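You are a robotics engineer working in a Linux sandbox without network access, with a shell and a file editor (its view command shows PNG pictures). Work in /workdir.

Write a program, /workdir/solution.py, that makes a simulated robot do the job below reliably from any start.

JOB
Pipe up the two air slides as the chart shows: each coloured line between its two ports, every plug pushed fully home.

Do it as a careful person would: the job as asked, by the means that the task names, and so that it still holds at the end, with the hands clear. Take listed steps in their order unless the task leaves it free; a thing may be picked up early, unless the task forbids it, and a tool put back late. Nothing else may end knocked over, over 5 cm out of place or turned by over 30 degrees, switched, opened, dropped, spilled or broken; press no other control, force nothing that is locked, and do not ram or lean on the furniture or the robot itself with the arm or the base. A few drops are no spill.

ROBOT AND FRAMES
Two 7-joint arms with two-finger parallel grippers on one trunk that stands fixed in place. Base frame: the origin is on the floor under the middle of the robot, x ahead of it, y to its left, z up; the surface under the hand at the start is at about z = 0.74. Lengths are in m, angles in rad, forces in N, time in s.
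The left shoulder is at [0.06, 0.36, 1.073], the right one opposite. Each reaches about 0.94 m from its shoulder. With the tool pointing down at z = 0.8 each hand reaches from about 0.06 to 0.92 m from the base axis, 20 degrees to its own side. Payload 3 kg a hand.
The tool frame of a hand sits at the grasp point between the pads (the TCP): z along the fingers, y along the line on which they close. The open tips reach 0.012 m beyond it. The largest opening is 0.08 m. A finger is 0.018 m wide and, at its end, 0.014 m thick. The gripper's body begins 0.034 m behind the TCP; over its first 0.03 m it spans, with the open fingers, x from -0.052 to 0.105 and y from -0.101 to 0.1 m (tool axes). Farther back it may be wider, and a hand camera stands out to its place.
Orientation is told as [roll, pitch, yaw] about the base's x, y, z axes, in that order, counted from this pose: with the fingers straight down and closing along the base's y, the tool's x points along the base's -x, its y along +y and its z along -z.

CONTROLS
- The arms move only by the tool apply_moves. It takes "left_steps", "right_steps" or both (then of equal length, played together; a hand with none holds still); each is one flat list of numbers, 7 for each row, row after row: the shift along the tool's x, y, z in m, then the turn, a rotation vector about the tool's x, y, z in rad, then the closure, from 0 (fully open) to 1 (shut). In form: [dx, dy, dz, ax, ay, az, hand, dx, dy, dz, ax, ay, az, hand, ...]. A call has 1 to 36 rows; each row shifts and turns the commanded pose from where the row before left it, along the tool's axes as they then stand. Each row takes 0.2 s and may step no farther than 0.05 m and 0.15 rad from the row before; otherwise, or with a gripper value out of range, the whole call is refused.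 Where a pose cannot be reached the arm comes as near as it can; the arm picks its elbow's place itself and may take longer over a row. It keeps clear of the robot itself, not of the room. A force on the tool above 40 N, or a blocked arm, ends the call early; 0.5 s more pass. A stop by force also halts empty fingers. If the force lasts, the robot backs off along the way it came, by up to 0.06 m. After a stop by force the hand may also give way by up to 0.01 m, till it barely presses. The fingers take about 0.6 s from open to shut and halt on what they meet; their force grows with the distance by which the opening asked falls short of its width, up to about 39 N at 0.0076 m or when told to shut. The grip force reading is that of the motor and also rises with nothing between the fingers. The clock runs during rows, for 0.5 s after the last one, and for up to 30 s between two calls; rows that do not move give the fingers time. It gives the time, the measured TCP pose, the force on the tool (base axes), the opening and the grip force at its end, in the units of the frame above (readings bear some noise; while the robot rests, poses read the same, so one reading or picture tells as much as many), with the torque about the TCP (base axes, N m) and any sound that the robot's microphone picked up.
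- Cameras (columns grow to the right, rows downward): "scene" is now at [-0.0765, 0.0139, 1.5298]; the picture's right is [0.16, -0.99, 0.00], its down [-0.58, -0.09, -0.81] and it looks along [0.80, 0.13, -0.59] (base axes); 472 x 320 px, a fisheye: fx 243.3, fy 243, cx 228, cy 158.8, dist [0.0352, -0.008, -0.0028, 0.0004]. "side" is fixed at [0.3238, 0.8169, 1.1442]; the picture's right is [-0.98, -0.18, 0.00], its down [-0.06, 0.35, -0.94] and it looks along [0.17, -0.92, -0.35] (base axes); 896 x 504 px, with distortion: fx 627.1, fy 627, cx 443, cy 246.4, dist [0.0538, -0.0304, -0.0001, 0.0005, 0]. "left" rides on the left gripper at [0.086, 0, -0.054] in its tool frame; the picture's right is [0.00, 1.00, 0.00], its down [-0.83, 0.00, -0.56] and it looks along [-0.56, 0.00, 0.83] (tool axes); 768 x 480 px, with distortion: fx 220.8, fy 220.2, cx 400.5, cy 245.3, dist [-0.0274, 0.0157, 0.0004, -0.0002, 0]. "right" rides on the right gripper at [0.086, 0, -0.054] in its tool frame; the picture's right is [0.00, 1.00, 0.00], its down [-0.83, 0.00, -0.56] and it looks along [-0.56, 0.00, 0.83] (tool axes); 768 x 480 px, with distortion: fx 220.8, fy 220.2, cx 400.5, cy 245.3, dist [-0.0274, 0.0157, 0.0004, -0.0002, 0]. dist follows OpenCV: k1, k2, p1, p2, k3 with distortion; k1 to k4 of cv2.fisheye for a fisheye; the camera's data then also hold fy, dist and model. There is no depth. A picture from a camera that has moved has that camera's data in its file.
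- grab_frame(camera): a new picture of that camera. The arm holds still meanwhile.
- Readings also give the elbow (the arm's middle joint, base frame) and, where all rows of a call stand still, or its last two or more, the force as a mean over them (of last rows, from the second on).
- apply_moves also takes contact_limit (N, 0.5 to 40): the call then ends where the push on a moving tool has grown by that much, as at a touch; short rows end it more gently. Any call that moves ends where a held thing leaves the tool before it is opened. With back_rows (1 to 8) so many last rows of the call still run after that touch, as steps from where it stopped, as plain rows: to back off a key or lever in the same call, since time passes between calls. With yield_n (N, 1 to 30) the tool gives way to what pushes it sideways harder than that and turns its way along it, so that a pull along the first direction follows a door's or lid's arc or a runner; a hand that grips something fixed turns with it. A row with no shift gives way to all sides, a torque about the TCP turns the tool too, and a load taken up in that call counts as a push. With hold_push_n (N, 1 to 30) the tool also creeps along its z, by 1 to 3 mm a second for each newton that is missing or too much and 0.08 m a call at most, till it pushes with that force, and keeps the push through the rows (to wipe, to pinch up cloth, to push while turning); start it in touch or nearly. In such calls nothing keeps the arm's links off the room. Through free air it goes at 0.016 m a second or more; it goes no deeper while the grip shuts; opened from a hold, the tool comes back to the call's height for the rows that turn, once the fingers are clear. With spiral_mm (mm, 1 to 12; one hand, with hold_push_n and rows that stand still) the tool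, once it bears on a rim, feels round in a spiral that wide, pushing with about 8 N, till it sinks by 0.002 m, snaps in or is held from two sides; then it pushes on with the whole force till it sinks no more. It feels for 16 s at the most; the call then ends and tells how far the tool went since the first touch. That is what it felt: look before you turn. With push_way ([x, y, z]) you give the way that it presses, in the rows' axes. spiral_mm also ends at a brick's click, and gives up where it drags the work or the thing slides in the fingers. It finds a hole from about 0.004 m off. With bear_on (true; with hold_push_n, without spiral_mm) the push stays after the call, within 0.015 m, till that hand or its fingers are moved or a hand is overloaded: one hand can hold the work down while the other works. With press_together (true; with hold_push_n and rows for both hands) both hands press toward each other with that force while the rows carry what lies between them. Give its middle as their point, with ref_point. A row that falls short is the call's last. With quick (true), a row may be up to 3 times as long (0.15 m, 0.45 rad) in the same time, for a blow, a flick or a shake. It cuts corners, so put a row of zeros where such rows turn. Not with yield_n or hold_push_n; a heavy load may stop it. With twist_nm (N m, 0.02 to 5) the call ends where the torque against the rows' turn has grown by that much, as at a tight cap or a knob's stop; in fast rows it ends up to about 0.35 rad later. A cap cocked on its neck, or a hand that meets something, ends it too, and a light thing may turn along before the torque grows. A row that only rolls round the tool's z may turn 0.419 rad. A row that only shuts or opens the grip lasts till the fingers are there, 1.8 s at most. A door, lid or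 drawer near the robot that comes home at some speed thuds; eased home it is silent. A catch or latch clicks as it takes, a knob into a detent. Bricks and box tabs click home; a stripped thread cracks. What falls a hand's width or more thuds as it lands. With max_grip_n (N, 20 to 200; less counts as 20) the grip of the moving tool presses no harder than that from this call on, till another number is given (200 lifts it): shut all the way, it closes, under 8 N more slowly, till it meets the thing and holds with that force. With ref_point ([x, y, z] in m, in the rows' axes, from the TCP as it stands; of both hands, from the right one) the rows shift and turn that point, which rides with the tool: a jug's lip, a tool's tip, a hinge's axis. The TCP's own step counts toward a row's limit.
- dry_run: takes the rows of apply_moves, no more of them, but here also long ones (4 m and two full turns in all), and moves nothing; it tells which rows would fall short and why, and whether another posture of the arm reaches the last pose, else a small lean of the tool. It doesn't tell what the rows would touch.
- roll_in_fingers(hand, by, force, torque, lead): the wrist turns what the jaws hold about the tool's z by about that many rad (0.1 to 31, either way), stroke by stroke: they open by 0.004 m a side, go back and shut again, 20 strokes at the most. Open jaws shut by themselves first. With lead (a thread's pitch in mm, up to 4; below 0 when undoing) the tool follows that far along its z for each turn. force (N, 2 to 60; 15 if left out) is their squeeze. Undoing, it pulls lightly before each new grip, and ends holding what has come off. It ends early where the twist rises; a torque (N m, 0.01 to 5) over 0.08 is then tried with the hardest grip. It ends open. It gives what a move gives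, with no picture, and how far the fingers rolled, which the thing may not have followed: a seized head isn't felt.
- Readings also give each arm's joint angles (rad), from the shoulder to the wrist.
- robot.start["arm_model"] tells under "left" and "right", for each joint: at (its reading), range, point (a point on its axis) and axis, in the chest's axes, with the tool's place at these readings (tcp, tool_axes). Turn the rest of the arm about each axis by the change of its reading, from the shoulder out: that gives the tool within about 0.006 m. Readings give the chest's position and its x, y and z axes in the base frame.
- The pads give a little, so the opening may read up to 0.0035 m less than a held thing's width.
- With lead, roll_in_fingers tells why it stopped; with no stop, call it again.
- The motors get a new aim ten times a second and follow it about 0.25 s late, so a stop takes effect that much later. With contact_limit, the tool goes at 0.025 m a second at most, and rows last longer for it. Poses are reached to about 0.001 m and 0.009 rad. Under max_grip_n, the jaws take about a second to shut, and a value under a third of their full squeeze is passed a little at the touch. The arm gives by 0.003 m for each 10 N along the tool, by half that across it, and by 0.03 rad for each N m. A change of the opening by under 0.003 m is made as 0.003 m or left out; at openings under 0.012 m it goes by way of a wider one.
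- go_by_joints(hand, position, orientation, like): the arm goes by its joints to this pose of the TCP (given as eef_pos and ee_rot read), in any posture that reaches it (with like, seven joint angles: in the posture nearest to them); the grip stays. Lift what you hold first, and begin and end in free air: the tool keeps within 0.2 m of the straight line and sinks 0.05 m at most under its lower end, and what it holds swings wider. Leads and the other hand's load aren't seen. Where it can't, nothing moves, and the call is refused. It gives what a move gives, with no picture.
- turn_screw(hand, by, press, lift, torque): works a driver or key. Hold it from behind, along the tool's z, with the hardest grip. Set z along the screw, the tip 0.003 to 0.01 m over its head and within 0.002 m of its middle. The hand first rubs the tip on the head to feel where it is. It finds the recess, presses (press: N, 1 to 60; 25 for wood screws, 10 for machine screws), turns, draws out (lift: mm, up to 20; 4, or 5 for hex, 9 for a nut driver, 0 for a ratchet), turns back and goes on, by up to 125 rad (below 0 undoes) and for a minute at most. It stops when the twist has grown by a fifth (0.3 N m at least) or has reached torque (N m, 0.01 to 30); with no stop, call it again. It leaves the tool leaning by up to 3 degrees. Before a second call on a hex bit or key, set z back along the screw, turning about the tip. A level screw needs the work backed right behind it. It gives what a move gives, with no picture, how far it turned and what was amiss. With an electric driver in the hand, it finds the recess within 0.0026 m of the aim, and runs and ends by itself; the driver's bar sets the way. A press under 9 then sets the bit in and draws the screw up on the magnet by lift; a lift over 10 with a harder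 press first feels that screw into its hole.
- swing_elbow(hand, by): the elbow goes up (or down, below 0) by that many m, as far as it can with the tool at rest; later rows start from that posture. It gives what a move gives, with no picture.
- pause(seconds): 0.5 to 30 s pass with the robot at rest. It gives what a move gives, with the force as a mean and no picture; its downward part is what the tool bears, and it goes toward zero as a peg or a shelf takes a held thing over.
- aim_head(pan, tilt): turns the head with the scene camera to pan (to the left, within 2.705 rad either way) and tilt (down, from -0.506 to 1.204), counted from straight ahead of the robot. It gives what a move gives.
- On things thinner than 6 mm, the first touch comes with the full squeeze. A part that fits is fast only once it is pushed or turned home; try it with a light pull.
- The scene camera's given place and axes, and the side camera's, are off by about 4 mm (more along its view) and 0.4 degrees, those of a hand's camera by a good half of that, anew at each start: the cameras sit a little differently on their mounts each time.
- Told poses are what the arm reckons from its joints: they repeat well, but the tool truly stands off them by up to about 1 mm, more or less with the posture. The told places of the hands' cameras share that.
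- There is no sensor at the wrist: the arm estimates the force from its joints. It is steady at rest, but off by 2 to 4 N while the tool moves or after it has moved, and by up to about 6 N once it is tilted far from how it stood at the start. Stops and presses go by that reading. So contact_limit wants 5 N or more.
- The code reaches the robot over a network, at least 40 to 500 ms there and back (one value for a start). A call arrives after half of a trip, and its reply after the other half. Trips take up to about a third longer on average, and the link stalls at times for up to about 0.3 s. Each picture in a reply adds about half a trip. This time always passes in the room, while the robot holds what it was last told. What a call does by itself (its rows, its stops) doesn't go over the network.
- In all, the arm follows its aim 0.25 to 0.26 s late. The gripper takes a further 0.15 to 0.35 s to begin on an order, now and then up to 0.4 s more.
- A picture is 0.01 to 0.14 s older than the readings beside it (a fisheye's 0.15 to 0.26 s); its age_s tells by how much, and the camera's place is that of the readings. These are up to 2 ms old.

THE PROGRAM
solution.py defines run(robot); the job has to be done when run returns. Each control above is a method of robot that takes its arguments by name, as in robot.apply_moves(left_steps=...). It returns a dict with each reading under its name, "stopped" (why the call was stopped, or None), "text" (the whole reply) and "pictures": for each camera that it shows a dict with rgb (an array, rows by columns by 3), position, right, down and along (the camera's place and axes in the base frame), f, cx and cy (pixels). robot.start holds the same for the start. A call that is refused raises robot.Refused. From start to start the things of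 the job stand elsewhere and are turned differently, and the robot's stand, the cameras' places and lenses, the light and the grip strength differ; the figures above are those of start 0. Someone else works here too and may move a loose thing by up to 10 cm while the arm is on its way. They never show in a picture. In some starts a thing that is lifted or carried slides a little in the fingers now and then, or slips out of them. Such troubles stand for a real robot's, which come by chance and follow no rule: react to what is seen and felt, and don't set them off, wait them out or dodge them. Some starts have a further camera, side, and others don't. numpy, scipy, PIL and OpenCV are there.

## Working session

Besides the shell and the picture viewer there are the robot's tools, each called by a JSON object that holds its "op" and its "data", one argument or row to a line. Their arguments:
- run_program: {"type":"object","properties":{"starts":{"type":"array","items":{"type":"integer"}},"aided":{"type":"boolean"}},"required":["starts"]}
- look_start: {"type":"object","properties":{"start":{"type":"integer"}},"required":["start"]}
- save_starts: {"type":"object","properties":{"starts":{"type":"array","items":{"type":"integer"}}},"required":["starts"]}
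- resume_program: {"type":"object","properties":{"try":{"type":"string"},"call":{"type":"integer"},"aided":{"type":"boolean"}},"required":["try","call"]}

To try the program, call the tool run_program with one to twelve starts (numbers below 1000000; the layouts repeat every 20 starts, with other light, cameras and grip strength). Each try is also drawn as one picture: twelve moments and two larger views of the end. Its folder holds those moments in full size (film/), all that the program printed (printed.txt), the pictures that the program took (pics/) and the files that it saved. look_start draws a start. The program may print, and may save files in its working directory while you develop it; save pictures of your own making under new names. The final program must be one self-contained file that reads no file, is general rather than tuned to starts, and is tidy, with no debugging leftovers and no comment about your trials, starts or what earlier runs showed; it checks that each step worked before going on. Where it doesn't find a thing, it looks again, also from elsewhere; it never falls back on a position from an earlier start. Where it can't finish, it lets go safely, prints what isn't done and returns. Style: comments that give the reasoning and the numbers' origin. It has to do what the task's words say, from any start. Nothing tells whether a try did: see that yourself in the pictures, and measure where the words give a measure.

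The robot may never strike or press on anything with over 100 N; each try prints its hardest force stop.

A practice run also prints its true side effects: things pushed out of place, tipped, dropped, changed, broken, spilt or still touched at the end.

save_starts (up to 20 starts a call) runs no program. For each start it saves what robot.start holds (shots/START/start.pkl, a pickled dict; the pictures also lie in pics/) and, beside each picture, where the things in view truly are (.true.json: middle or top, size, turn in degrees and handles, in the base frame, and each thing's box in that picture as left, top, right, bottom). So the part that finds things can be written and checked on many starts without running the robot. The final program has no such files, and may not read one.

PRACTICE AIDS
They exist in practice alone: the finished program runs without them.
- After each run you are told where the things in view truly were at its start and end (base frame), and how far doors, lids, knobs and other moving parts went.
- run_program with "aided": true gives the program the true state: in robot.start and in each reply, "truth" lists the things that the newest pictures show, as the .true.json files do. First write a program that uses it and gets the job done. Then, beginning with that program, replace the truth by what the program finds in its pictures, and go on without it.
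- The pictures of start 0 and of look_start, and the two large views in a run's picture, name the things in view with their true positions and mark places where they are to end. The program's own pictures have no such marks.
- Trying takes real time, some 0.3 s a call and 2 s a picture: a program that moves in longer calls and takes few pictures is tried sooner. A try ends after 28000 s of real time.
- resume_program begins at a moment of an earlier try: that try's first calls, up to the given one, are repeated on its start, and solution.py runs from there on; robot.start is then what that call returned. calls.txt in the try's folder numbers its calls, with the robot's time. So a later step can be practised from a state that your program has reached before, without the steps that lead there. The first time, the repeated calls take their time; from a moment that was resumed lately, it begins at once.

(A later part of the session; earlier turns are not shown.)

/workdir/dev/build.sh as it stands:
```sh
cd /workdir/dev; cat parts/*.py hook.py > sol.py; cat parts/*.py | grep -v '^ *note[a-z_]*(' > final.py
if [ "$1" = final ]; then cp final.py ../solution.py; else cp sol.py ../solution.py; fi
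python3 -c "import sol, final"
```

```bash
cd /workdir/dev; cat parts/7_plan.py
```

```text
# ======================================================================================
# How to take a plug
# ======================================================================================
# The open fingers stand off position by the two gaps.  To get past other lines they may come in
# shut at aside to its left, and may land at ahead of it and slide there along the plug.  A grip
# is clean if no other line comes between them.
Grip = namedtuple("Grip", "risk position axes gaps clean shut aside ahead", defaults=(True, False, 0.0, 0.0))
GRIP_BEHIND = 0.002      # of the body's middle, so that the fingers stop short of the collar
# The underside of the gripper's body and of the hand camera, in the tool frame.
HAND = np.array([*itertools.product(np.linspace(-0.052, 0.052, 14), np.linspace(-0.101, 0.101, 21), [-0.034]),
                 *itertools.product(np.linspace(0.06, 0.1, 5), np.linspace(-0.025, 0.025, 5), [-0.044])])
FINGER = np.array([(x, out * (FINGER_THICKNESS + 0.25 * max(-z, 0)), z)
                   for x in (-FINGER_HALF_WIDTH, FINGER_HALF_WIDTH) for out in (0, 1)
                   for z in np.linspace(-0.034, FINGER_REACH, 7)])


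def hand_has_room(position, axes, gaps, home):
    """Whether the gripper clears the blocks and the plugs that are home."""
    points = np.vstack([HAND, FINGER + (0, gaps[0], 0), (FINGER + (0, gaps[1], 0)) * (1, -1, 1)])
    x, y, z = (position + points @ axes.T).T
    # The collars, the blocks' faces and the solenoids rise in three steps; 2 mm are spared.
    top = np.select([x > 0.015, x > 0.0075, x > -0.002], [0.13, 0.083, 0.058], -1.0)
    top[np.abs(y) > PORTS[0, 1] + 0.05] = -1.0
    for port in home:
        over = (x > HOME[port, 0] + FERRULE_END) & (np.abs(y - HOME[port, 1]) < BODY_RADIUS + 0.002)
        radius = np.where(x > HOME[port, 0] - BODY_HALF, AXIS_HEIGHT, FERRULE_RADII[1])
        top = np.where(over, np.maximum(top, PORT_HEIGHT + radius), top)
    return bool((z > top).all())


def over_bench(axes):
    """Height of the TCP when the fingers touch the bench."""
    return np.abs(axes[2]) @ (FINGER_HALF_WIDTH, 0, FINGER_REACH)


def grip_point(plug):
    """Where the TCP takes a plug: as low as it can with 2 mm to spare under the fingers."""
    position = plug.along(-GRIP_BEHIND)
    position[2] = max(over_bench(tool_axes(LEAN)) + 0.002, position[2] + 0.006)
    return position


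def slack(points, position):
    """Whether points of tubes hang so high and so far from the ports that a finger brushes them aside."""
    return (points[:, 2] > position[2] + 0.011) & (points[:, 0] < -0.045)


def plan_grips(position, axes, half_width, others):
    """Ways to bring the fingers down at a place, each with the gaps that keep other lines out best."""
    x, y, z = ((others - position) @ axes).T
    weight = ramp(np.abs(x), 0.015, 0.009) * ramp(z, 0.018, 0.013) / 20   # a crossing has 20 points
    y, z, high, weight = (values[weight > 0] for values in (y, z, slack(others, position), weight))
    thickness = FINGER_THICKNESS + 0.25 * np.maximum(-z, 0)
    spare = np.arange(0.002, 0.02, 0.001)

    def open_fingers(weight):
        risk, strays, gaps = 0.0, 0.0, []
        for out in (y, -y):
            beyond = out - half_width - spare[:, None]
            under = ramp(beyond, -0.003, 0) * ramp(beyond - thickness, 0.003, 0)
            between = (out > 0) * ramp(beyond, 0, -0.003)
            risks = (0.8 * under + 2 * between) @ weight + ramp(spare, 0.004, 0.001) + 5 * np.abs(spare - 0.008)
            best = np.argmin(risks)
            risk, strays = risk + risks[best], strays + between[best] @ weight
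            gaps.append(half_width + spare[best])
        return Grip(risk, position, axes, gaps, strays < 0.2)

    yield open_fingers(weight)
    if high.any():
        grip = open_fingers(weight * ~high)
        for aside in np.linspace(-0.05, 0.05, 21):
            under = ramp(np.abs(y - aside) - FINGER_THICKNESS, 0.005, -0.002) @ (weight * high)
            yield grip._replace(risk=grip.risk + 0.08 + 1.5 * under + 3 * abs(aside), shut=True, aside=aside)


def body_grips(plug, others):
    """Ways to take a plug by its body; the closing fingers turn it by up to 0.4 rad."""
    for off in np.arange(-0.4, 0.41, 0.1):
        half_width = BODY_RADIUS * np.cos(off) + (BODY_HALF + GRIP_BEHIND) * abs(np.sin(off))
        for grip in plan_grips(grip_point(plug), tool_axes(LEAN, plug.yaw + off), half_width, others):
            yield grip._replace(risk=grip.risk + 1.5 * off ** 2)


def sliding_grips(plug, others):
    """Ways to land astride the tube or the stem and to shove other tubes off on the way to the body."""
    along, across = plug.beside(others[:, :2]).T
    position = grip_point(plug)
    # A tube across the plug may take it along, and one on the bench may wedge under a finger.
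    weight = np.where(np.abs(across) < BODY_RADIUS, 0.3 + 0.7 * (others[:, 2] < 0.022),
                      (np.abs(across) < 0.03) * (0.05 + 0.35 * (others[:, 2] < 0.011))) / 20
    for ahead in (-0.05, -0.04, -0.03, -0.02, 0.02, 0.03, 0.04):
        swept = weight @ (np.abs(along - ahead / 2 + np.sign(ahead) * FINGER_HALF_WIDTH) < abs(ahead) / 2)
        for grip in plan_grips(position + ahead * plug.heading, tool_axes(LEAN, plug.yaw), BODY_RADIUS, others):
            yield grip._replace(risk=grip.risk + swept + 0.1 + 4 * abs(ahead), position=position, ahead=ahead)


def tube_grips(plug, heights, others):
    """Ways to pinch a plug's tube: best near the plug, square to it and with the hand upright."""
    for index in range(2, min(len(plug.tube) - 1, 20)):
        dx, dy = plug.tube[index - 1] - plug.tube[index + 1]
        for lean, off in itertools.product((0.0, LEAN), (0.0, -0.4, 0.4, -0.8, 0.8)):
            axes = tool_axes(lean, (np.arctan2(dy, dx) + off + np.pi / 2) % np.pi - np.pi / 2)
            position = np.array([*plug.tube[index], max(heights[index] - 0.002, over_bench(axes) + 0.001)])
            for grip in plan_grips(position, axes, 0.003 + 0.011 * abs(np.tan(off)), others):
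                yield grip._replace(risk=grip.risk + 0.5 * (lean + abs(off)) + 6 * index * TUBE_STEP)


def winds(grip, plug, own_tube, toward):
    """Whether the fingers come down on the far side of the line's own tube from the plug's port.

    They would then drag that tube along, and wind a loop into it.
    """
    x, y, _ = ((own_tube - grip.position - grip.ahead * plug.heading) @ grip.axes).T
    beyond = toward * (y - grip.aside * slack(own_tube, grip.position))
    return bool(((np.abs(x) < FINGER_HALF_WIDTH) & (beyond > -BODY_RADIUS) & (np.abs(y) < 0.06)).any())


# ======================================================================================
# Which plug next
# ======================================================================================
def drape(plug, mate, mate_is_home):
    """How a line comes to lie when one plug is held: both plugs, each with half the tube.

    The tube is springy, so it is taken as a Bezier curve of the right length.  A loose mate
    keeps its place, as far as the tube lets it, and turns with the curve.
    """
    start, end = plug.along(FERRULE_END)[:2], mate.along(FERRULE_END if mate_is_home else 0.0)[:2]
    length = TUBE_LENGTH - (0.0 if mate_is_home else FERRULE_END)
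    if not mate_is_home:
        end = start + (end - start) * min(1, 0.85 * length / (np.linalg.norm(end - start) + 1e-9))
    t = np.linspace(0, 1, 40)[:, None]
    for bow in np.arange(0.04, 0.3, 0.01):
        first = start - bow * plug.axes[:2, 0]
        second = end - bow * mate.axes[:2, 0] if mate_is_home else 0.75 * first + 0.25 * end
        course = (1 - t) ** 3 * start + 3 * t * (1 - t) * ((1 - t) * first + t * second) + t ** 3 * end
        if np.linalg.norm(np.diff(course, axis=0), axis=1).sum() > length:
            break
    plug = Plug(plug.colour, plug.position, plug.axes)
    mate = Plug(mate.colour, mate.position if mate_is_home else np.r_[end, AXIS_HEIGHT],
                turn("z", np.arctan2(*(end - second)[::-1])))
    plug.tube, mate.tube = course[:20], course[:19:-1]
    return plug, mate


def passes(plug, y, mate):
    """Whether a plug on its way to y passes over its mate, which winds a loop into the tube."""
    return (plug.position[1] - mate.position[1]) * (y - mate.position[1]) < 0


def hindrance(plug, other):
    """How much another plug and its half of a tube are in the way of taking a plug."""
    def nearness(places, scale):
        gaps = np.maximum(np.abs(plug.beside(places)) - 0.015, 0)
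        return np.exp(-np.sum(gaps ** 2, axis=1).min() / scale ** 2)

    # A tube that lies on the bench is seen exactly, and the fingers can step round it.
    lying = other.quality > 0 and other.position[2] < PORT_HEIGHT / 2
    body = other.along(np.linspace(STEM_END, FERRULE_END, 6))[:, :2]
    if lying:
        return 0.6 * max(nearness(other.tube, 0.012), nearness(body, 0.02))
    return nearness(other.tube, 0.02) + nearness(body, 0.025)


def awkwardness(plug):
    """What it costs that a plug is turned far from the ports' way, or is too near the blocks."""
    yaw = np.sign(plug.yaw) * max(0, abs(plug.yaw) - 0.3)
    cramped = not hand_has_room(grip_point(plug), tool_axes(LEAN, yaw), (0.015, 0.015), ())
    return 0.45 * min(plug.yaw ** 2, 3) + 0.8 * cramped


# Where the hand goes and how far it turns, and how the line's two plugs then lie.
Spot = namedtuple("Spot", "cost place swing plug mate")


class Plan:
    """What it costs to take each loose plug once certain ports have been served.

    ends gives each port its plug, loose or home.
    """

    def __init__(self, ends, home):
        self.ends, self.home = ends, frozenset(ends).intersection(home)
        self.waiting = frozenset(ends) - self.home
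        self.mates = {a: b for a, b in itertools.permutations(ends, 2) if ends[a].colour == ends[b].colour}
        self._foreseen, self._share, self._rest = map(lru_cache(None), (self._foreseen, self._share, self._rest))

    def _foreseen(self, port, moved, mate_moved):
        mate = self.mates[port]
        plug, other = (Plug(self.ends[end].colour, HOME[end], np.eye(3)) if seated else self.ends[end]
                       for end, seated in ((port, moved), (mate, mate_moved)))
        if moved:
            return drape(plug, other, mate_moved or mate in self.home)[0]
        return drape(other, plug, port in self.home)[1] if mate_moved else plug

    def _share(self, port, turned, other, moved, mate_moved):
        plug = self._foreseen(port, False, turned)
        return awkwardness(plug) if other == port else hindrance(plug, self._foreseen(other, moved, mate_moved))

    def to_take(self, port, done=()):
        return sum(self._share(port, self.mates[port] in done, other, other in done, self.mates[other] in done)
                   for other in self.ends)

    def to_serve(self, port, done):
        y, mate, seated = PORTS[port, 1], self.mates[port], self.home.union(done)
        # The hand may catch a finished line that spans the port, and pull it out if it is taut.
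        span = max((PORTS[end, 1] - PORTS[self.mates[end], 1] for end in seated
                    if self.mates[end] in seated and PORTS[end, 1] > y > PORTS[self.mates[end], 1]), default=0)
        cost = self.to_take(port, done) + 0.25 * (span > 0) + 0.75 * (span > 0.75 * TUBE_LENGTH)
        if mate not in seated:      # a mate that is pulled taut lies sideways, and cannot be laid better
            cost += passes(self.ends[port], y, self.ends[mate])
            cost += ramp(np.linalg.norm(self.ends[mate].position - HOME[port]) / TUBE_LENGTH, 0.75, 0.85)
        return cost

    def _from(self, port, done):
        # A plug that would get covered badly can mostly be moved aside in time, so that counts less.
        turned = self.mates[port] in done
        cover = self.to_take(port, done) - self._share(port, turned, port, False, turned) - self.to_take(port)
        return self.to_serve(port, done) - 0.7 * max(0.0, cover - 0.3) + self._rest(done | {port})

    def _rest(self, done):
        return min((self._from(port, done) for port in self.waiting - done), default=0.0)

    def order(self, put_off):
        """The cheapest order of the ports; put_off gives each a cost for going first."""
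        order = [min(self.waiting, key=lambda port: self._from(port, frozenset()) + put_off(port))]
        while len(order) < len(self.waiting):
            done = frozenset(order)
            order.append(min(self.waiting - done, key=lambda port: self._from(port, done)))
        note('plan', ' '.join('%d:%.1f' % (port, self.to_serve(port, order[:i])) for i, port in enumerate(order)))
        return order

    def total(self, order):
        order = [port for port in order if port in self.waiting]
        return sum(self.to_serve(port, order[:index]) for index, port in enumerate(order))

    def to_move_aside(self, order):
        """The ports whose plugs the first step would cover or cramp, and that can lie better."""
        for index, port in enumerate(order[1:], 1):
            if (self.to_take(port, order[:index]) > 0.55 and self.to_take(port, order[:1]) > self.to_take(port) + 0.15
                    and self.free_spot(order, port, self.ends[port].position[:2], 0.16).cost
                    < self.total(order) - self.to_take(port) - 0.1):
                yield port

    def free_spot(self, order, port, hold, farthest):
        """Where to take the point at which a line is held, for its plug to lie free in its turn."""
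        plug, mate = self.ends[port], self.mates[port]
        lead = plug.position[:2] - hold
        length = np.linalg.norm(lead)
        heading = np.arctan2(lead[1], lead[0]) if length > 0.02 else plug.yaw
        offsets = np.linspace(-farthest, farthest, max(16, round(farthest / 0.01)) + 1)
        spots = []
        for back in itertools.product(offsets[::2], offsets):
            place, way, yaw = hold - back, np.linalg.norm(back), 0.0
            if length > 0.055:      # on so much tube the plug no longer turns with the hand but trails
                trail = np.arctan2(back[1], back[0])
                yaw = trail + 2 * np.arctan(np.tan((heading - trail) / 2) * np.exp(-way / length))
            laid = Plug(plug.colour, np.r_[place, AXIS_HEIGHT] + length * turn("z", yaw)[:, 0], turn("z", yaw))
            span = np.linalg.norm(place - self.ends[mate].position[:2]) + length
            sides = self.ends[mate].beside(np.array([plug.position[:2], laid.position[:2]]))[:, 1]
            loops = (passes(laid, PORTS[port, 1], self.ends[mate]) if mate in self.home else
                     passes(plug, laid.position[1], self.ends[mate]) or sides.prod() < 0)
            # At 0.13 m from the ports the hand has room to turn; a tube cannot push its plug.
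            cost = (0.6 * way + 40 * (laid.position[0] + 0.13) ** 2 + 4 * (length > 0.055 and lead @ back < 0)
                    + 5 * ramp(span / TUBE_LENGTH, 0.92, 1.08) + loops
                    + 2 * ramp(abs(laid.position[1] - PORTS[port, 1]), 0.3, 0.7))     # the port's arm must reach it
            spots.append(Spot(cost, place, (yaw - heading + np.pi) % (2 * np.pi) - np.pi, laid, None))
        best = Spot(np.inf, *[None] * 4)
        for spot in sorted(spots, key=lambda spot: spot.cost)[:70]:
            # Let go, the plug swings halfway to where its tube wants it.
            wanted = drape(self.ends[mate], spot.plug, False)[1].yaw
            laid = Plug(plug.colour, spot.plug.position, turn("z", (spot.plug.yaw + wanted) / 2))
            laid, other = drape(laid, self.ends[mate], mate in self.home)
            then = Plan({**self.ends, port: laid, mate: other}, self.home)
            cost = spot.cost + then.total(order) + 0.3 * then.to_take(port)
            if cost < best.cost:
                best = spot._replace(cost=cost, plug=laid, mate=other)
        note('spot', port, hold, round(length, 3), best.place, round(best.swing, 2), round(best.cost, 2), 'was', round(self.total(order), 2))
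        return best
```

```bash
cd /workdir/dev; cat parts/9_run.py hook.py
```

```text
# ======================================================================================
# The job
# ======================================================================================
class Job:
    def __init__(self, robot):
        self.arms = [Arm(robot, name) for name in SIDES]
        self.arm = None                                   # the one at work; the other is parked
        self.chart = None
        self.loose = {colour: [] for colour in COLOURS}   # plugs as last seen
        self.home = {}                                    # port: its plug
        self.felt = set()                                 # ports whose plugs were just felt to be fast
        self.order = []                                   # of the ports that are still to serve
        self.tried = Counter()                            # by (port, what was tried)
        self.put_off = Counter()                          # port: what it costs to go first
        self.random = np.random.default_rng(0)

    # --- Getting to know the bench -----------------------------------------------------
    def find_ports(self):
        for x, y, z in ((0.48, 0.19, 0.26), (0.38, 0.17, 0.24), (0.56, 0.17, 0.26), (0.42, 0.3, 0.3)):
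            rail = find_rail([arm.look_from((x, y * arm.side, z), tool_axes(0.15)) for arm in self.arms])
            if rail:
                for arm in self.arms:
                    arm.rail = np.r_[rail[0], BENCH_Z, rail[1]]
                return
        raise Stuck("the row of ports was not found")

    def use(self, arm):
        if arm is not self.arm:
            self.arms[1 - self.arms.index(arm)].park()
            self.arm = arm
        if arm.twisted:
            arm.park()

    def calibrate(self, arm):
        self.use(arm)
        for step in (0.0, 0.025):
            above = [arm.look_down(-0.13, arm.side * (y + step)) for y in (0.32, 0.22, 0.12, 0.02)]
            close = [arm.look_from((x, arm.side * (y + step), z), tool_axes(lean)) for x, y, z, lean in (
                (-0.11, 0.0, 0.09, 0.2), (-0.045, 0.04, 0.06, LEAN), (-0.045, 0.16, 0.06, LEAN),
                (-0.045, 0.265, 0.06, LEAN))]
            pads = find_pads(above)
            adjust(arm, close, 0.015, pads)
            agree = adjust(arm, above + close, 0.006, pads)
            note('cal', arm.name, len(pads), agree, arm.rail, arm.mount)
            if agree >= 8:
                self.take_in(Scene(above))
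                return
        raise Stuck("the ports could not be measured")

    def study_chart(self):
        for position, lean in (((0.0, 0.0, 0.30), 0.5), ((0.03, 0.0, 0.27), 0.5), ((-0.03, 0.03, 0.27), 0.6),
                               ((0.03, -0.03, 0.32), 0.35), ((-0.06, 0.0, 0.24), 0.6)):
            self.arm.shift((0, 0, max(0, 0.22 - self.arm.pose()[0][2])))
            self.chart = read_chart(self.arm.look_from(position, tool_axes(lean)))
            note('chart', self.chart)
            if self.chart:
                return
        raise Stuck("the chart could not be read")

    def wanted(self, colour):
        return 2 - sum(plug.colour == colour for plug in self.home.values())

    def take_in(self, scene, lenient=False):
        """Bring what is known of the lines up to date where a scene shows them.

        A doubtful plug counts where one was expected; with lenient also for want of a better.
        """
        seated = [plug.along(back) for plug in self.home.values() for back in (0.0, -BODY_HALF)]
        for colour in filter(self.wanted, COLOURS):
            unseen = list(self.loose[colour])
            seen = [new for new in scene.loose_plugs(colour, self.wanted(colour), seated)
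                    if lenient or not new.doubt or any(apart(old, new) < 0.03 for old in unseen)]
            for new in seen:
                old = min(unseen, key=lambda plug: apart(plug, new), default=None)
                if old and apart(old, new) < 0.03:
                    unseen.remove(old)
            unseen.sort(key=lambda plug: (scene.covers(plug.position),
                                          -min((apart(plug, new) for new in seen), default=0)))
            self.loose[colour] = sorted(seen + unseen, key=lambda plug: plug.doubt)[:self.wanted(colour)]
        for plug in self.home.values():
            if scene.covers(plug.position):
                plug.tube = scene.follow_tube(plug)
        note_scene(self, scene)

    def search(self):
        """Look over the whole bench, if need be from several places, for the missing plugs."""
        for x in (-0.13, -0.22, -0.07):
            for arm in sorted(self.arms, key=lambda arm: arm is not self.arm):
                note('search', x, {c: len(v) for c, v in self.loose.items()})
                self.use(arm)
                views = [arm.look_down(x, arm.side * y) for y in (-0.02, 0.1, 0.22, 0.34, 0.44)]
                self.take_in(Scene(views), lenient=True)
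                if sum(not plug.doubt for plug in self.ends().values()) == len(PORTS):
                    return
            if len(self.ends()) == len(PORTS):
                return

    def ends(self):
        """Each port's plug, for the lines of which both are known; loose ones do not cross."""
        ends = {}
        for colour in COLOURS:
            if len(self.loose[colour]) == self.wanted(colour):
                x, y, _ = sum((plug.axes[:, 0] for plug in self.loose[colour]), np.array([0.7, 0, 0]))
                loose = sorted(self.loose[colour], key=lambda plug: plug.position @ (-y, x, 0))
                for port in range(len(PORTS)):
                    if self.chart[port] == colour:
                        ends[port] = self.home.get(port) or loose.pop()
        return ends

    def arm_for(self, plug, port):
        """The arm that has less far to reach; if both do reach, they take turns at failing to."""
        def stretch(arm):
            to_plug = arm.stretch(grip_point(plug), tool_axes(LEAN, plug.yaw))
            return max(to_plug, arm.stretch(HOME[port], tool_axes(LEAN))) + (to_plug > WRIST_REACH)
        near, far = sorted(self.arms, key=stretch)
        return far if self.tried[port, "reach"] % 2 and stretch(far) < 1 else near

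    def inspect(self, plug):
        x, y = min(plug.position[0], -0.06), plug.position[1]
        scene = Scene([self.arm.look_down(x + dx, y + dy) for dx, dy in ((0, 0.07), (-0.07, 0), (0, -0.07), (0, 0))])
        self.take_in(scene)
        if plug in self.loose[plug.colour]:               # not seen again where it was
            self.loose[plug.colour].remove(plug)
        return scene

    def check_ports(self):
        """Look at every plug that was pushed home; those in doubt count as loose in their ports."""
        for arm in sorted(self.arms, key=lambda arm: arm is not self.arm):
            arm.heard_pop = False
            ports = [port for port in self.home if PORTS[port, 1] * arm.side > 0]
            if ports:
                self.use(arm)
                views = [arm.look_down(-0.06, arm.side * y) for y in (-0.02, 0.09, 0.2, 0.31)]
            for port in ports:
                near = sorted(views, key=lambda view: abs(view.position[1] - PORTS[port, 1]))[:2]
                plug = fit_plug(near, self.home[port], np.array([0.003, 0.001, 0.001, 0.15, 0.02, 0.02]))
                note_fit('check%d' % port, near[0], plug, self.home[port])
                # From above a plug seems about 1 mm deeper than it is.
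                proud, seen = plug.position[0] < HOME[port, 0] - 0.0001, plug.quality > 0.55
                if (proud or not seen) and port not in self.felt:
                    note('FAIL check', port)
                    expected = self.home.pop(port)
                    self.loose[plug.colour].append(plug if seen else expected)

    # --- One plug ----------------------------------------------------------------------
    def choose_grip(self, scene, plug, port):
        """The least risky grip within reach, and whether it is on the body."""
        ends = self.ends()
        mate = Plan(ends, self.home).mates[port]
        own_tube = scene.mate_tube(plug, ends[mate]) if mate in self.home else np.zeros((0, 3))
        # The colours show neither stems and ferrules nor a tube over a plug of its own line.
        others = np.vstack([scene.others(plug), own_tube[plug.near(own_tube[:, :2])],
                            *(other.along(np.linspace(FERRULE_END, STEM_END, 50))
                              for other in ends.values() if other.quality and other is not plug)])
        others = others[np.linalg.norm(others - plug.position, axis=1) < 0.22]
        heights = scene.at(scene.height[plug.colour], plug.tube)
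        # By its tube a plug is only drawn out, to be taken later.  What has failed counts against
        # its kind, and some chance keeps the very same grip from being tried again.
        kinds = (("body", 0.0, body_grips(plug, others)), ("body", 0.0, sliding_grips(plug, others)),
                 ("tube", 1.0, tube_grips(plug, heights, others)))
        options = [(grip.risk + extra + 0.4 * (not grip.clean) + winds(grip, plug, own_tube, np.sign(mate - port))
                    + self.tried[port, kind] * self.random.uniform(0.3, 0.6), kind, grip)
                   for kind, extra, grips in kinds for grip in grips]
        options.sort(key=lambda option: option[0])
        out_of_reach = []
        for risk, kind, grip in options:
            if any(np.abs(grip.axes - axes).max() < 0.08 for axes in out_of_reach) or not all(
                    hand_has_room(grip.position + part * (grip.aside * grip.axes[:, 1] + grip.ahead * plug.heading),
                                  grip.axes, grip.gaps, self.home) for part in (0.0, 0.5, 1.0)):
                continue
            if self.arm.reaches((grip.position, grip.axes)):
                note('PORT', port, self.arm.name, plug.colour, plug.position, round(plug.yaw, 2), 'q', round(plug.quality, 2), kind, round(risk, 2), np.array(grip.gaps), 'shut' * grip.shut, round(grip.aside, 3), 'ahead', grip.ahead, 'clean' if grip.clean else 'DIRTY', 'yaw', round(np.arctan2(-grip.axes[0, 1], grip.axes[1, 1]), 2), len(out_of_reach))
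                return kind, grip._replace(risk=risk)
            out_of_reach.append(grip.axes)
        self.tried[port, "reach"] += 1
        raise Failure("no grip is within reach")

    def take(self, plug, kind, grip):
        """Bring the fingers down and shut them; gives the plug's pose in the tool frame."""
        arm, axes, dip = self.arm, grip.axes, 0.0
        goal = grip.position + axes[:, 1] * (grip.gaps[0] - grip.gaps[1]) / 2 + grip.ahead * plug.heading
        hover = goal - 0.021 * axes[:, 2]                 # the finger tips just clear a plug
        entry = hover + grip.aside * axes[:, 1]
        if not (arm.move((entry - 0.075 * axes[:, 2], axes), opening=0.0 if grip.shut else sum(grip.gaps))
                and arm.move((entry - 0.02 * axes[:, 2], axes), step=0.02)
                and arm.move((entry, axes), (hover, axes), step=0.005, contact_limit=10)):
            raise Failure("something is in the way over the plug")
        if grip.shut:
            arm.stay(2, opening=sum(grip.gaps))
        if kind == "body" and plug.quality:
            view = arm.look()
            there = fit_plug([view], plug, np.array([0.001, 0.0015, 0.001, 0.05, 0.03, 0.05]))
            note_fit('hover', view, there, plug)
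            if there.quality < 0.35 or abs(plug.beside(there.position[:2])[1]) > 0.004:
                raise Failure("the plug has been moved")
            if abs(there.axes[2, 0]) > 0.04:
                dip = -np.arcsin(there.axes[2, 0])
        # A plug that its tube props up rests on an edge; the hand dips with it if it has room to.
        raised = np.array([0, 0, BODY_HALF * abs(np.sin(dip)) * (plug.position[2] == AXIS_HEIGHT)])
        goal, tilt = goal + raised, np.clip(dip, -0.08, 0.3)
        tilt *= hand_has_room(goal, axes @ turn("y", tilt), grip.gaps, self.home)
        axes = axes @ turn("y", tilt)
        note('dip', round(dip, 2), round(tilt, 2))
        # The bench is hard, so the last millimetres go in short rows.
        if not (arm.move((goal - 0.005 * axes[:, 2], axes), step=0.004, contact_limit=7)
                and arm.move((goal, axes), step=0.001, contact_limit=7)):
            note('touch', arm.pose()[0] - goal)
            arm.shift(-0.0015 * axes[:, 2])
        if arm.pose()[0][2] > goal[2] + 0.006:
            raise Failure("the fingers met something on their way down")
        if grip.ahead:
            goal = goal - grip.ahead * plug.heading
            if not arm.shift(-grip.ahead * plug.heading, step=0.004, contact_limit=7):
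                note('slide stopped', arm.pose()[0] - goal, arm.force)
                arm.shift((0, 0, 0.002))                  # to ride over a tube that has wedged
                arm.move((goal + (0, 0, 0.002), axes), step=0.004, contact_limit=7)
        if abs(grip.gaps[0] - grip.gaps[1]) > 0.002:
            arm.shift(grip.position + raised - goal, contact_limit=10)
        if not arm.stay(2, opening=0.0):                  # the tips caught on the bench
            arm.shift(-0.001 * axes[:, 2])
            arm.stay(4)
        note('grip', arm.opening, arm.reply[arm.name + '_grip_force'], arm.pose()[0] - grip.position, arm.force)
        if arm.opening < 0.001 and kind == "body":
            raise Failure("the fingers shut on nothing")
        # The fingers have centred the plug and turned it their way.
        position, axes = arm.pose()
        return Plug(plug.colour, (plug.position + raised - position) @ axes * (1, 0, 1), tool_axes(LEAN + dip - tilt).T)

    def holds_plug(self):
        # The body is 16 mm across the flats and 18.5 across the corners; the pads give by 1 mm.
        return 0.013 < self.arm.opening < 0.0188

    def in_tool(self, plug):
        position, axes = self.arm.pose()
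        return Plug(plug.colour, (plug.position - position) @ axes, axes.T @ plug.axes, plug.quality)

    def in_rail(self, held):
        position, axes = self.arm.pose()
        return Plug(held.colour, position + axes @ held.position, axes @ held.axes)

    def feel_in(self, force):
        """Push toward the ports, feeling round for the bore if the stem meets its rim."""
        self.arm.stay(5, hold_push_n=force, spiral_mm=3, push_way=self.arm.pose()[1][0].tolist())
        self.arm.aim = self.arm.told_pose()

    def level(self, held):
        """Hook a tipped plug's stem into the bore, and turn the plug level in the fingers against it."""
        self.feel_in(8)
        rise = PORT_HEIGHT - self.in_rail(held).position[2]
        give = 0.002 * np.sign(rise)                      # of the arm, and the stem's play
        note('level', self.arm.pose()[0], rise)
        self.arm.shift((0, 0, rise + give), step=0.002, contact_limit=20)
        note('levelled', self.arm.pose()[0], self.arm.force)
        self.arm.shift((0, 0, -give))

    def push(self):
        """Push the held plug home and try it with a light pull: whether it snapped, and held."""
        arm = self.arm
        self.feel_in(26)                                  # the stiffest push fits take 24 N
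        note('push', arm.heard('snap'), arm.pose()[0], arm.force, arm.opening, arm.reply['time'])
        snapped, depth = arm.heard("snap"), arm.pose()[0][0]
        arm.shift((-0.002, 0, 0))                         # the arm's give makes this about 5 N
        fast = not arm.heard("pop") and arm.pose()[0][0] > depth - 0.0015
        note('tug', fast, arm.pose()[0][0] - depth, arm.force)
        arm.shift((0.002, 0, 0))
        return snapped, fast

    def insert(self, reckoned, port):
        """Carry the held plug to its port and push it home; False if it will not go in."""
        arm, held = self.arm, reckoned

        def short_of_home(gap, lift=0.0):
            # The hand levels a plug that has tipped in the fingers, as far as it has room to.
            lean = np.clip(LEAN - np.arcsin((tool_axes(LEAN) @ held.axes)[2, 0]), LEAN - 0.02, LEAN + 0.2)
            axes = tool_axes(lean)
            return HOME[port] + (STEM_END - gap, 0, lift) - axes @ held.along(STEM_END), axes

        # 24 mm over the ports the plug passes over the tubes of those that are home.  It keeps
        # its distance, so that it can be picked up again should it slip out on the way.
        stations = (0.06, 0.024), (0.03, 0.018), (0.022, 0.0)
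        if not arm.move(short_of_home(*stations[0]), step=0.03, contact_limit=self.snag_limit(port)):
            return False
        # Unless the plug has slid, the pose that the bench gave it is more exact than the seen
        # one.  Should it not go in, each of the two is tried whatever they differ by.
        for least_slide in (0.004, 0.0, np.inf):
            views = []
            for station in stations:
                if not (arm.settle(short_of_home(*station), step=0.02) and self.holds_plug()):
                    return False
                views.append(arm.look())
            seen = fit_held(views, self.in_rail(reckoned))
            note_fit('held', views[-1], seen, self.in_rail(reckoned))
            slide = (seen.along(STEM_END) - self.in_rail(reckoned).along(STEM_END)) * (0.4, 1, 1)
            held = self.in_tool(seen) if np.linalg.norm(slide) > least_slide else reckoned
            note('slid' if held is not reckoned else 'kept', slide)
            tipped = abs((short_of_home(0)[1] @ held.axes)[2, 0])
            if tipped > 0.45:
                return False
            if arm.move(short_of_home(0.018), contact_limit=10):
                if tipped > 0.06:                         # it would jam in the bore
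                    self.level(held)
                if all(self.push()):
                    return True
            arm.shift((-0.02, 0, 0), step=0.005)
        return False

    def press_home(self, plug, port):
        """Take a plug that stands out of its port where it is, and push it back."""
        self.loose[plug.colour].remove(plug)
        self.use(self.arm_for(plug, port))
        self.arm.look_down(-0.1, PORTS[port, 1])
        self.take(plug, "body", Grip(0.0, grip_point(plug), tool_axes(LEAN), (0.014, 0.014)))
        if not (self.holds_plug() and self.push()[1]):
            raise Failure("the plug does not hold")
        self.felt.add(port)
        self.home[port] = Plug(plug.colour, HOME[port], np.eye(3))

    def lay_down(self, plug, port, grip, farthest, height=0.08):
        """Take what is held to a place, near where it was taken, where the plug lies free."""
        arm, plan = self.arm, Plan(self.ends(), self.home)
        spot = plan.free_spot(self.order, port, grip.position[:2], farthest)
        low = over_bench(grip.axes) + 0.003
        axes = next((axes for axes in (turn("z", spot.swing * part) @ grip.axes for part in (1.0, 0.5))
                     if hand_has_room(np.r_[spot.place, low], axes, grip.gaps, self.home)
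                     and arm.reaches(((*spot.place, low), axes))), grip.axes)
        position, held_axes = arm.pose()
        arm.move(((*position[:2], height), held_axes), ((*spot.place, height), axes), step=0.02,
                 contact_limit=self.snag_limit(port))
        note('laid', arm.pose()[0], bool(arm.reply['stopped']), arm.force)
        if arm.reply["stopped"]:
            arm.give_way()
        position, axes = arm.pose()
        arm.move(((*position[:2], low), axes), step=0.005, contact_limit=7)
        self.loose[plug.colour] = [spot.plug] + [spot.mate] * (plan.mates[port] not in self.home)

    def snag_limit(self, port):
        """A free line drags with under 3 N and the reading wanders by 6; more is dared each time."""
        return min(7 + 5 * (self.tried[port, "body"] + self.tried[port, "tube"]), 30)

    def lift(self, plug, port, grip):
        """Raise the plug over the other lines; False if it is caught."""
        arm, tip, limit = self.arm, plug.along(STEM_END), self.snag_limit(port)
        clear = HOME[0, 0] + FERRULE_END - 0.005
        # A stem that lies under a tube or a seated plug, or sticks in a port, is drawn out first.
        if grip.ahead < 0:
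            arm.shift(grip.ahead * plug.heading + (0, 0, 0.001), step=0.01, contact_limit=limit)
        elif tip[0] > clear and (tip[2] > PORT_HEIGHT - COLLAR_OUTER
                                 or any(abs(PORTS[other, 1] - tip[1]) < 0.025 for other in self.home)):
            arm.shift((clear - tip[0], 0, 0.001), step=0.01, contact_limit=limit)
        return arm.shift(-0.065 * grip.axes[:, 2], step=0.015, contact_limit=limit)

    def serve(self, plug, port, kind, grip):
        """Take a plug, and seat it if it is its turn and the hold is good; else lay it down better."""
        arm, mate = self.arm, Plan(self.ends(), self.home).mates[port]
        self.tried[port, kind] += 1
        self.felt.clear()
        held = self.take(plug, kind, grip)
        if not grip.clean:            # with another line in the fingers it goes low and not far
            self.lay_down(plug, port, grip, 0.05, grip.position[2] + 0.008)
            return
        if kind == "tube":            # the finger tips just pass over the loops of finished lines
            self.lay_down(plug, port, grip, 0.16, 0.065)
            self.tried[port, "body"] = 0
            return
        free = self.lift(plug, port, grip)
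        too_far = arm.stretch(HOME[port], tool_axes(LEAN)) > WRIST_REACH     # it is then laid out for the other arm
        if free and (too_far or port != self.order[0]):
            self.lay_down(plug, port, grip, 0.4 if too_far else 0.16)
            self.tried[port, "body"] = self.tried[port, "reach"] = 0
        elif free and self.holds_plug() and self.insert(held, port):
            self.home[port], other = drape(Plug(plug.colour, HOME[port], np.eye(3)), self.ends()[mate],
                                           mate in self.home)
            self.loose[plug.colour] = [other] * (mate not in self.home)
            if mate in self.home:
                self.home[mate] = other
        elif arm.opening > 0.002:
            note('FAIL relay', free, arm.opening, arm.force, arm.pose()[0], arm.reply['stopped'])
            self.tried[port, "reach"] += arm.flipped
            self.lay_down(plug, port, grip, 0.05, 0.08 if free else grip.position[2] + 0.008)
            raise Failure("the plug could not be brought home")
        else:
            raise Failure("the plug slipped out of the fingers")

    # --- All of them -------------------------------------------------------------------
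    def next_port(self, favourite=None):
        """Plan the order anew; gives the port whose plug is to be seated or moved aside now."""
        plan = Plan(self.ends(), self.home)
        self.order = plan.order(lambda port: (
            self.put_off[port] + 0.15 * sum(self.tried[port, kind] for kind in ("body", "tube", "reach"))
            + 0.03 * (self.arm_for(plan.ends[port], port) is not self.arm) - 0.2 * (port == favourite)))
        return next((port for port in plan.to_move_aside(self.order) if self.tried[port, "aside"] < 2),
                    self.order[0])

    def step(self, plan):
        """Deal with the plug that is next; whether the hand may have caught a tube on the way."""
        for port in plan.waiting:
            if np.linalg.norm(plan.ends[port].position - HOME[port]) < STEM_END - BODY_HALF:
                self.press_home(plan.ends[port], port)
                return True
        port = self.next_port()
        self.use(self.arm_for(plan.ends[port], port))
        scene = self.inspect(plan.ends[port])
        plug = self.ends().get(port)
        if plug is None or not plug.quality or apart(plug, plan.ends[port]) > 0.05:
            note('moved', port)
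            return False                                  # it lies elsewhere
        if self.next_port(favourite=self.order[0]) != port:
            note('replan', port)
            return False                                  # its neighbours do
        self.tried[port, "aside"] += port != self.order[0]
        kind, grip = self.choose_grip(scene, plug, port)
        if grip.risk > 0.6 and port not in self.put_off and len(self.order) > 1:
            self.put_off[port] = min(grip.risk, 1.0) / 2
            return False                                  # perhaps another had better go first
        self.put_off.clear()
        self.serve(plug, port, kind, grip)
        return port not in self.home or grip.risk > 0.15

    def pipe_up(self):
        searches = 0
        for _ in range(70):                               # a smooth job takes about 15 steps
            if any(arm.heard_pop for arm in self.arms) or len(self.home) == len(PORTS):
                self.check_ports()
            if len(self.ends()) < len(PORTS) and searches < 8:
                searches += 1
                self.search()
            plan = Plan(self.ends(), self.home)
            if not plan.waiting:
                return
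            try:
                tangled = self.step(plan)
            except (Failure, ValueError) as failure:      # the latter from a fit with nothing to go on
                note('FAIL', failure)
                print(f"Trying again: {failure}.")
                tangled = True
            if self.arm.closure:
                self.arm.let_go()
                if tangled:
                    self.arm.shake_off()


def run(robot):
    job = Job(robot)
    try:
        job.find_ports()
        for arm in job.arms:
            job.calibrate(arm)
        job.study_chart()
        job.pipe_up()
    except (Stuck, robot.Refused) as reason:
        print("Stopped:", reason)
    if job.arm:
        with contextlib.suppress(Stuck, robot.Refused):
            job.arm.let_go()
            job.arm.park()
    missing = [name for port, name in enumerate(PORT_NAMES) if port not in job.home]
    print("Not piped: " + ", ".join(missing) if missing else "All ten plugs are home.")


# ---- development logging ----
import pickle as _pk, time as _tm
_run = run
class _Log:
    def __init__(s, r):
        s._r = r; s.start = r.start; s.Refused = r.Refused
        s.log = [('start', {}, s._strip(r.start))]
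    def _strip(s, rep):
        d = dict(rep); d['pictures'] = {c: {k: v for k, v in p.items() if k != 'rgb'} for c, p in rep.get('pictures', {}).items()}
        return d
    def __getattr__(s, n):
        f = getattr(s._r, n)
        def g(**kw):
            rep = f(**kw); s.log.append((n, kw, s._strip(rep))); return rep
        return g
_L = None; _N = []; _E = []
def note(*a):
    _N.append(f'[{len(_L.log)-1 if _L else 0}] ' + ' '.join(str(x) for x in a).replace('np.float64', ''))
    if _L is None: print(_N[-1])
def _p(p): return dict(colour=p.colour, position=p.position.copy(), axes=p.axes.copy(), quality=p.quality, tube=p.tube.copy())
def _a(a): return dict(name=a.name, rail=a.rail.copy(), mount=a.mount.copy(), bias=a.bias.copy())
def note_scene(job, scene):
    if _L: _E.append(dict(kind='scene', call=len(_L.log) - 1, n=len(scene.views), arm=_a(scene.views[0].arm), loose=[_p(p) for v in job.loose.values() for p in v], home={k: _p(p) for k, p in job.home.items()}))
def note_fit(kind, view, plug, guess):
    if _L is None: return
    _E.append(dict(kind=kind, call=len(_L.log) - 1, arm=_a(view.arm), plug=_p(plug), guess=_p(guess)))
    t = _L.log[-1][2].get('truth'); err = ''
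    if t:
        t = t['things'] if isinstance(t, dict) else t
        c = view.arm.to_base(plug.along(0.002), np.eye(3))[0]; t = [x for x in t if x['name'] == plug.colour + ' plug']
        if t: err = 'true_err %s' % (min((c - x['centre'] for x in t), key=np.linalg.norm) * 1000).round(1)
    note(' ', kind, 'q %.2f' % plug.quality, 'd', ((plug.position - guess.position) @ guess.axes * 1000).round(1), Rotation.from_matrix(guess.axes.T @ plug.axes).as_euler('xyz').round(2), 'tip', ((plug.along(STEM_END) - guess.along(STEM_END)) * 1000).round(1), err)
def run(robot):
    global _L
    _L = _Log(robot); np.set_printoptions(suppress=True, precision=4, linewidth=200); _N.clear(); _E.clear()
    try: _run(_L)
    finally:
        _pk.dump(_L.log, open('log.pkl', 'wb')); _pk.dump(_E, open('events.pkl', 'wb')); open('notes.txt', 'w').write('\n'.join(_N) + '\n')
        print('cpu', round(_tm.process_time()), 'fails', sum('FAIL' in n for n in _N))
```

```bash
cd /workdir/dev; sh build.sh; cp -r parts parts_013; cat brief.py; ls /workdir /workdir/*/ | head -60
```

```text
"""one line per run: port+kind+risk"""
import sys,glob,re,pickle
for d in sorted(glob.glob(f'/workdir/runs/{sys.argv[1]}*')):
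    out=[]; log=pickle.load(open(d+'/log.pkl','rb'))
    for i,(n,kw,rep) in enumerate(log):
        s=rep.get('stopped')
        if s and 'hold_push_n' not in kw and 'contact_limit' not in kw: out.append((i,f' STOP@{i}'))
        if 'heard' in rep.get('text','') and 'pop' in rep['text']: out.append((i,f' POP@{i}'))
    for l in open(d+'/notes.txt'):
        if not re.match(r'\[\d+\]',l): continue
        c=int(l[1:l.index(']')]); w=l.split()[1:]
        if w[0]=='PORT':
            m=re.search(r'(body|tube) ([\d.]+)',l); out.append((c,f" {w[1]}"+('t' if m[1]=='tube' else '')+('D' if 'DIRTY' in l else '')+(f':{float(m[2]):.1f}@{c}' if float(m[2])>0.25 else '')))
        elif w[0]=='push': out.append((c,'+' if w[1]=='True' else '-'))
        elif w[0]=='dip' and float(w[1]): out.append((c,f'(dip{w[1]})'))
        elif w[0]=='laid': out.append((c,'>' if 'False' in l else '>!'))
        elif w[0] in('FAIL','moved','search','slid','give','replan','level'): out.append((c,f' {w[0]}@{c}'+('('+' '.join(w[-2:])[:14]+')' if w[0]=='FAIL' else '')))
    print(d.split('/')[-1],'%ds'%[r for _,_,r in log if 'time' in r][-1]['time'],''.join(s for _,s in sorted(out,key=lambda x:x[0])))
/workdir:
dev
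pics
runs
shots
solution.py
start0

/workdir/dev/:
a.png
b.png
base.py
brief.py
build.sh
cal0.pkl
calls.py
cam.py
collect_run.py
dec.py
drift.py
ed.py
final.py
held.pkl
held.py
held2.pkl
heldset.py
hook.py
lay.pkl
mkheld.py
mkheld2.py
off.py
parts
parts_009
parts_010
parts_011
parts_012
parts_013
qual.py
rs.py
scenes.png
seq.py
sol.py
t1.py
t10.py
t11.py
t12.py
t13.py
t14.py
t15.py
t16.py
t17.py
t18.py
t19.py
t2.py
t20.py
t21.py
t22.py
t23.py
t24.py
```

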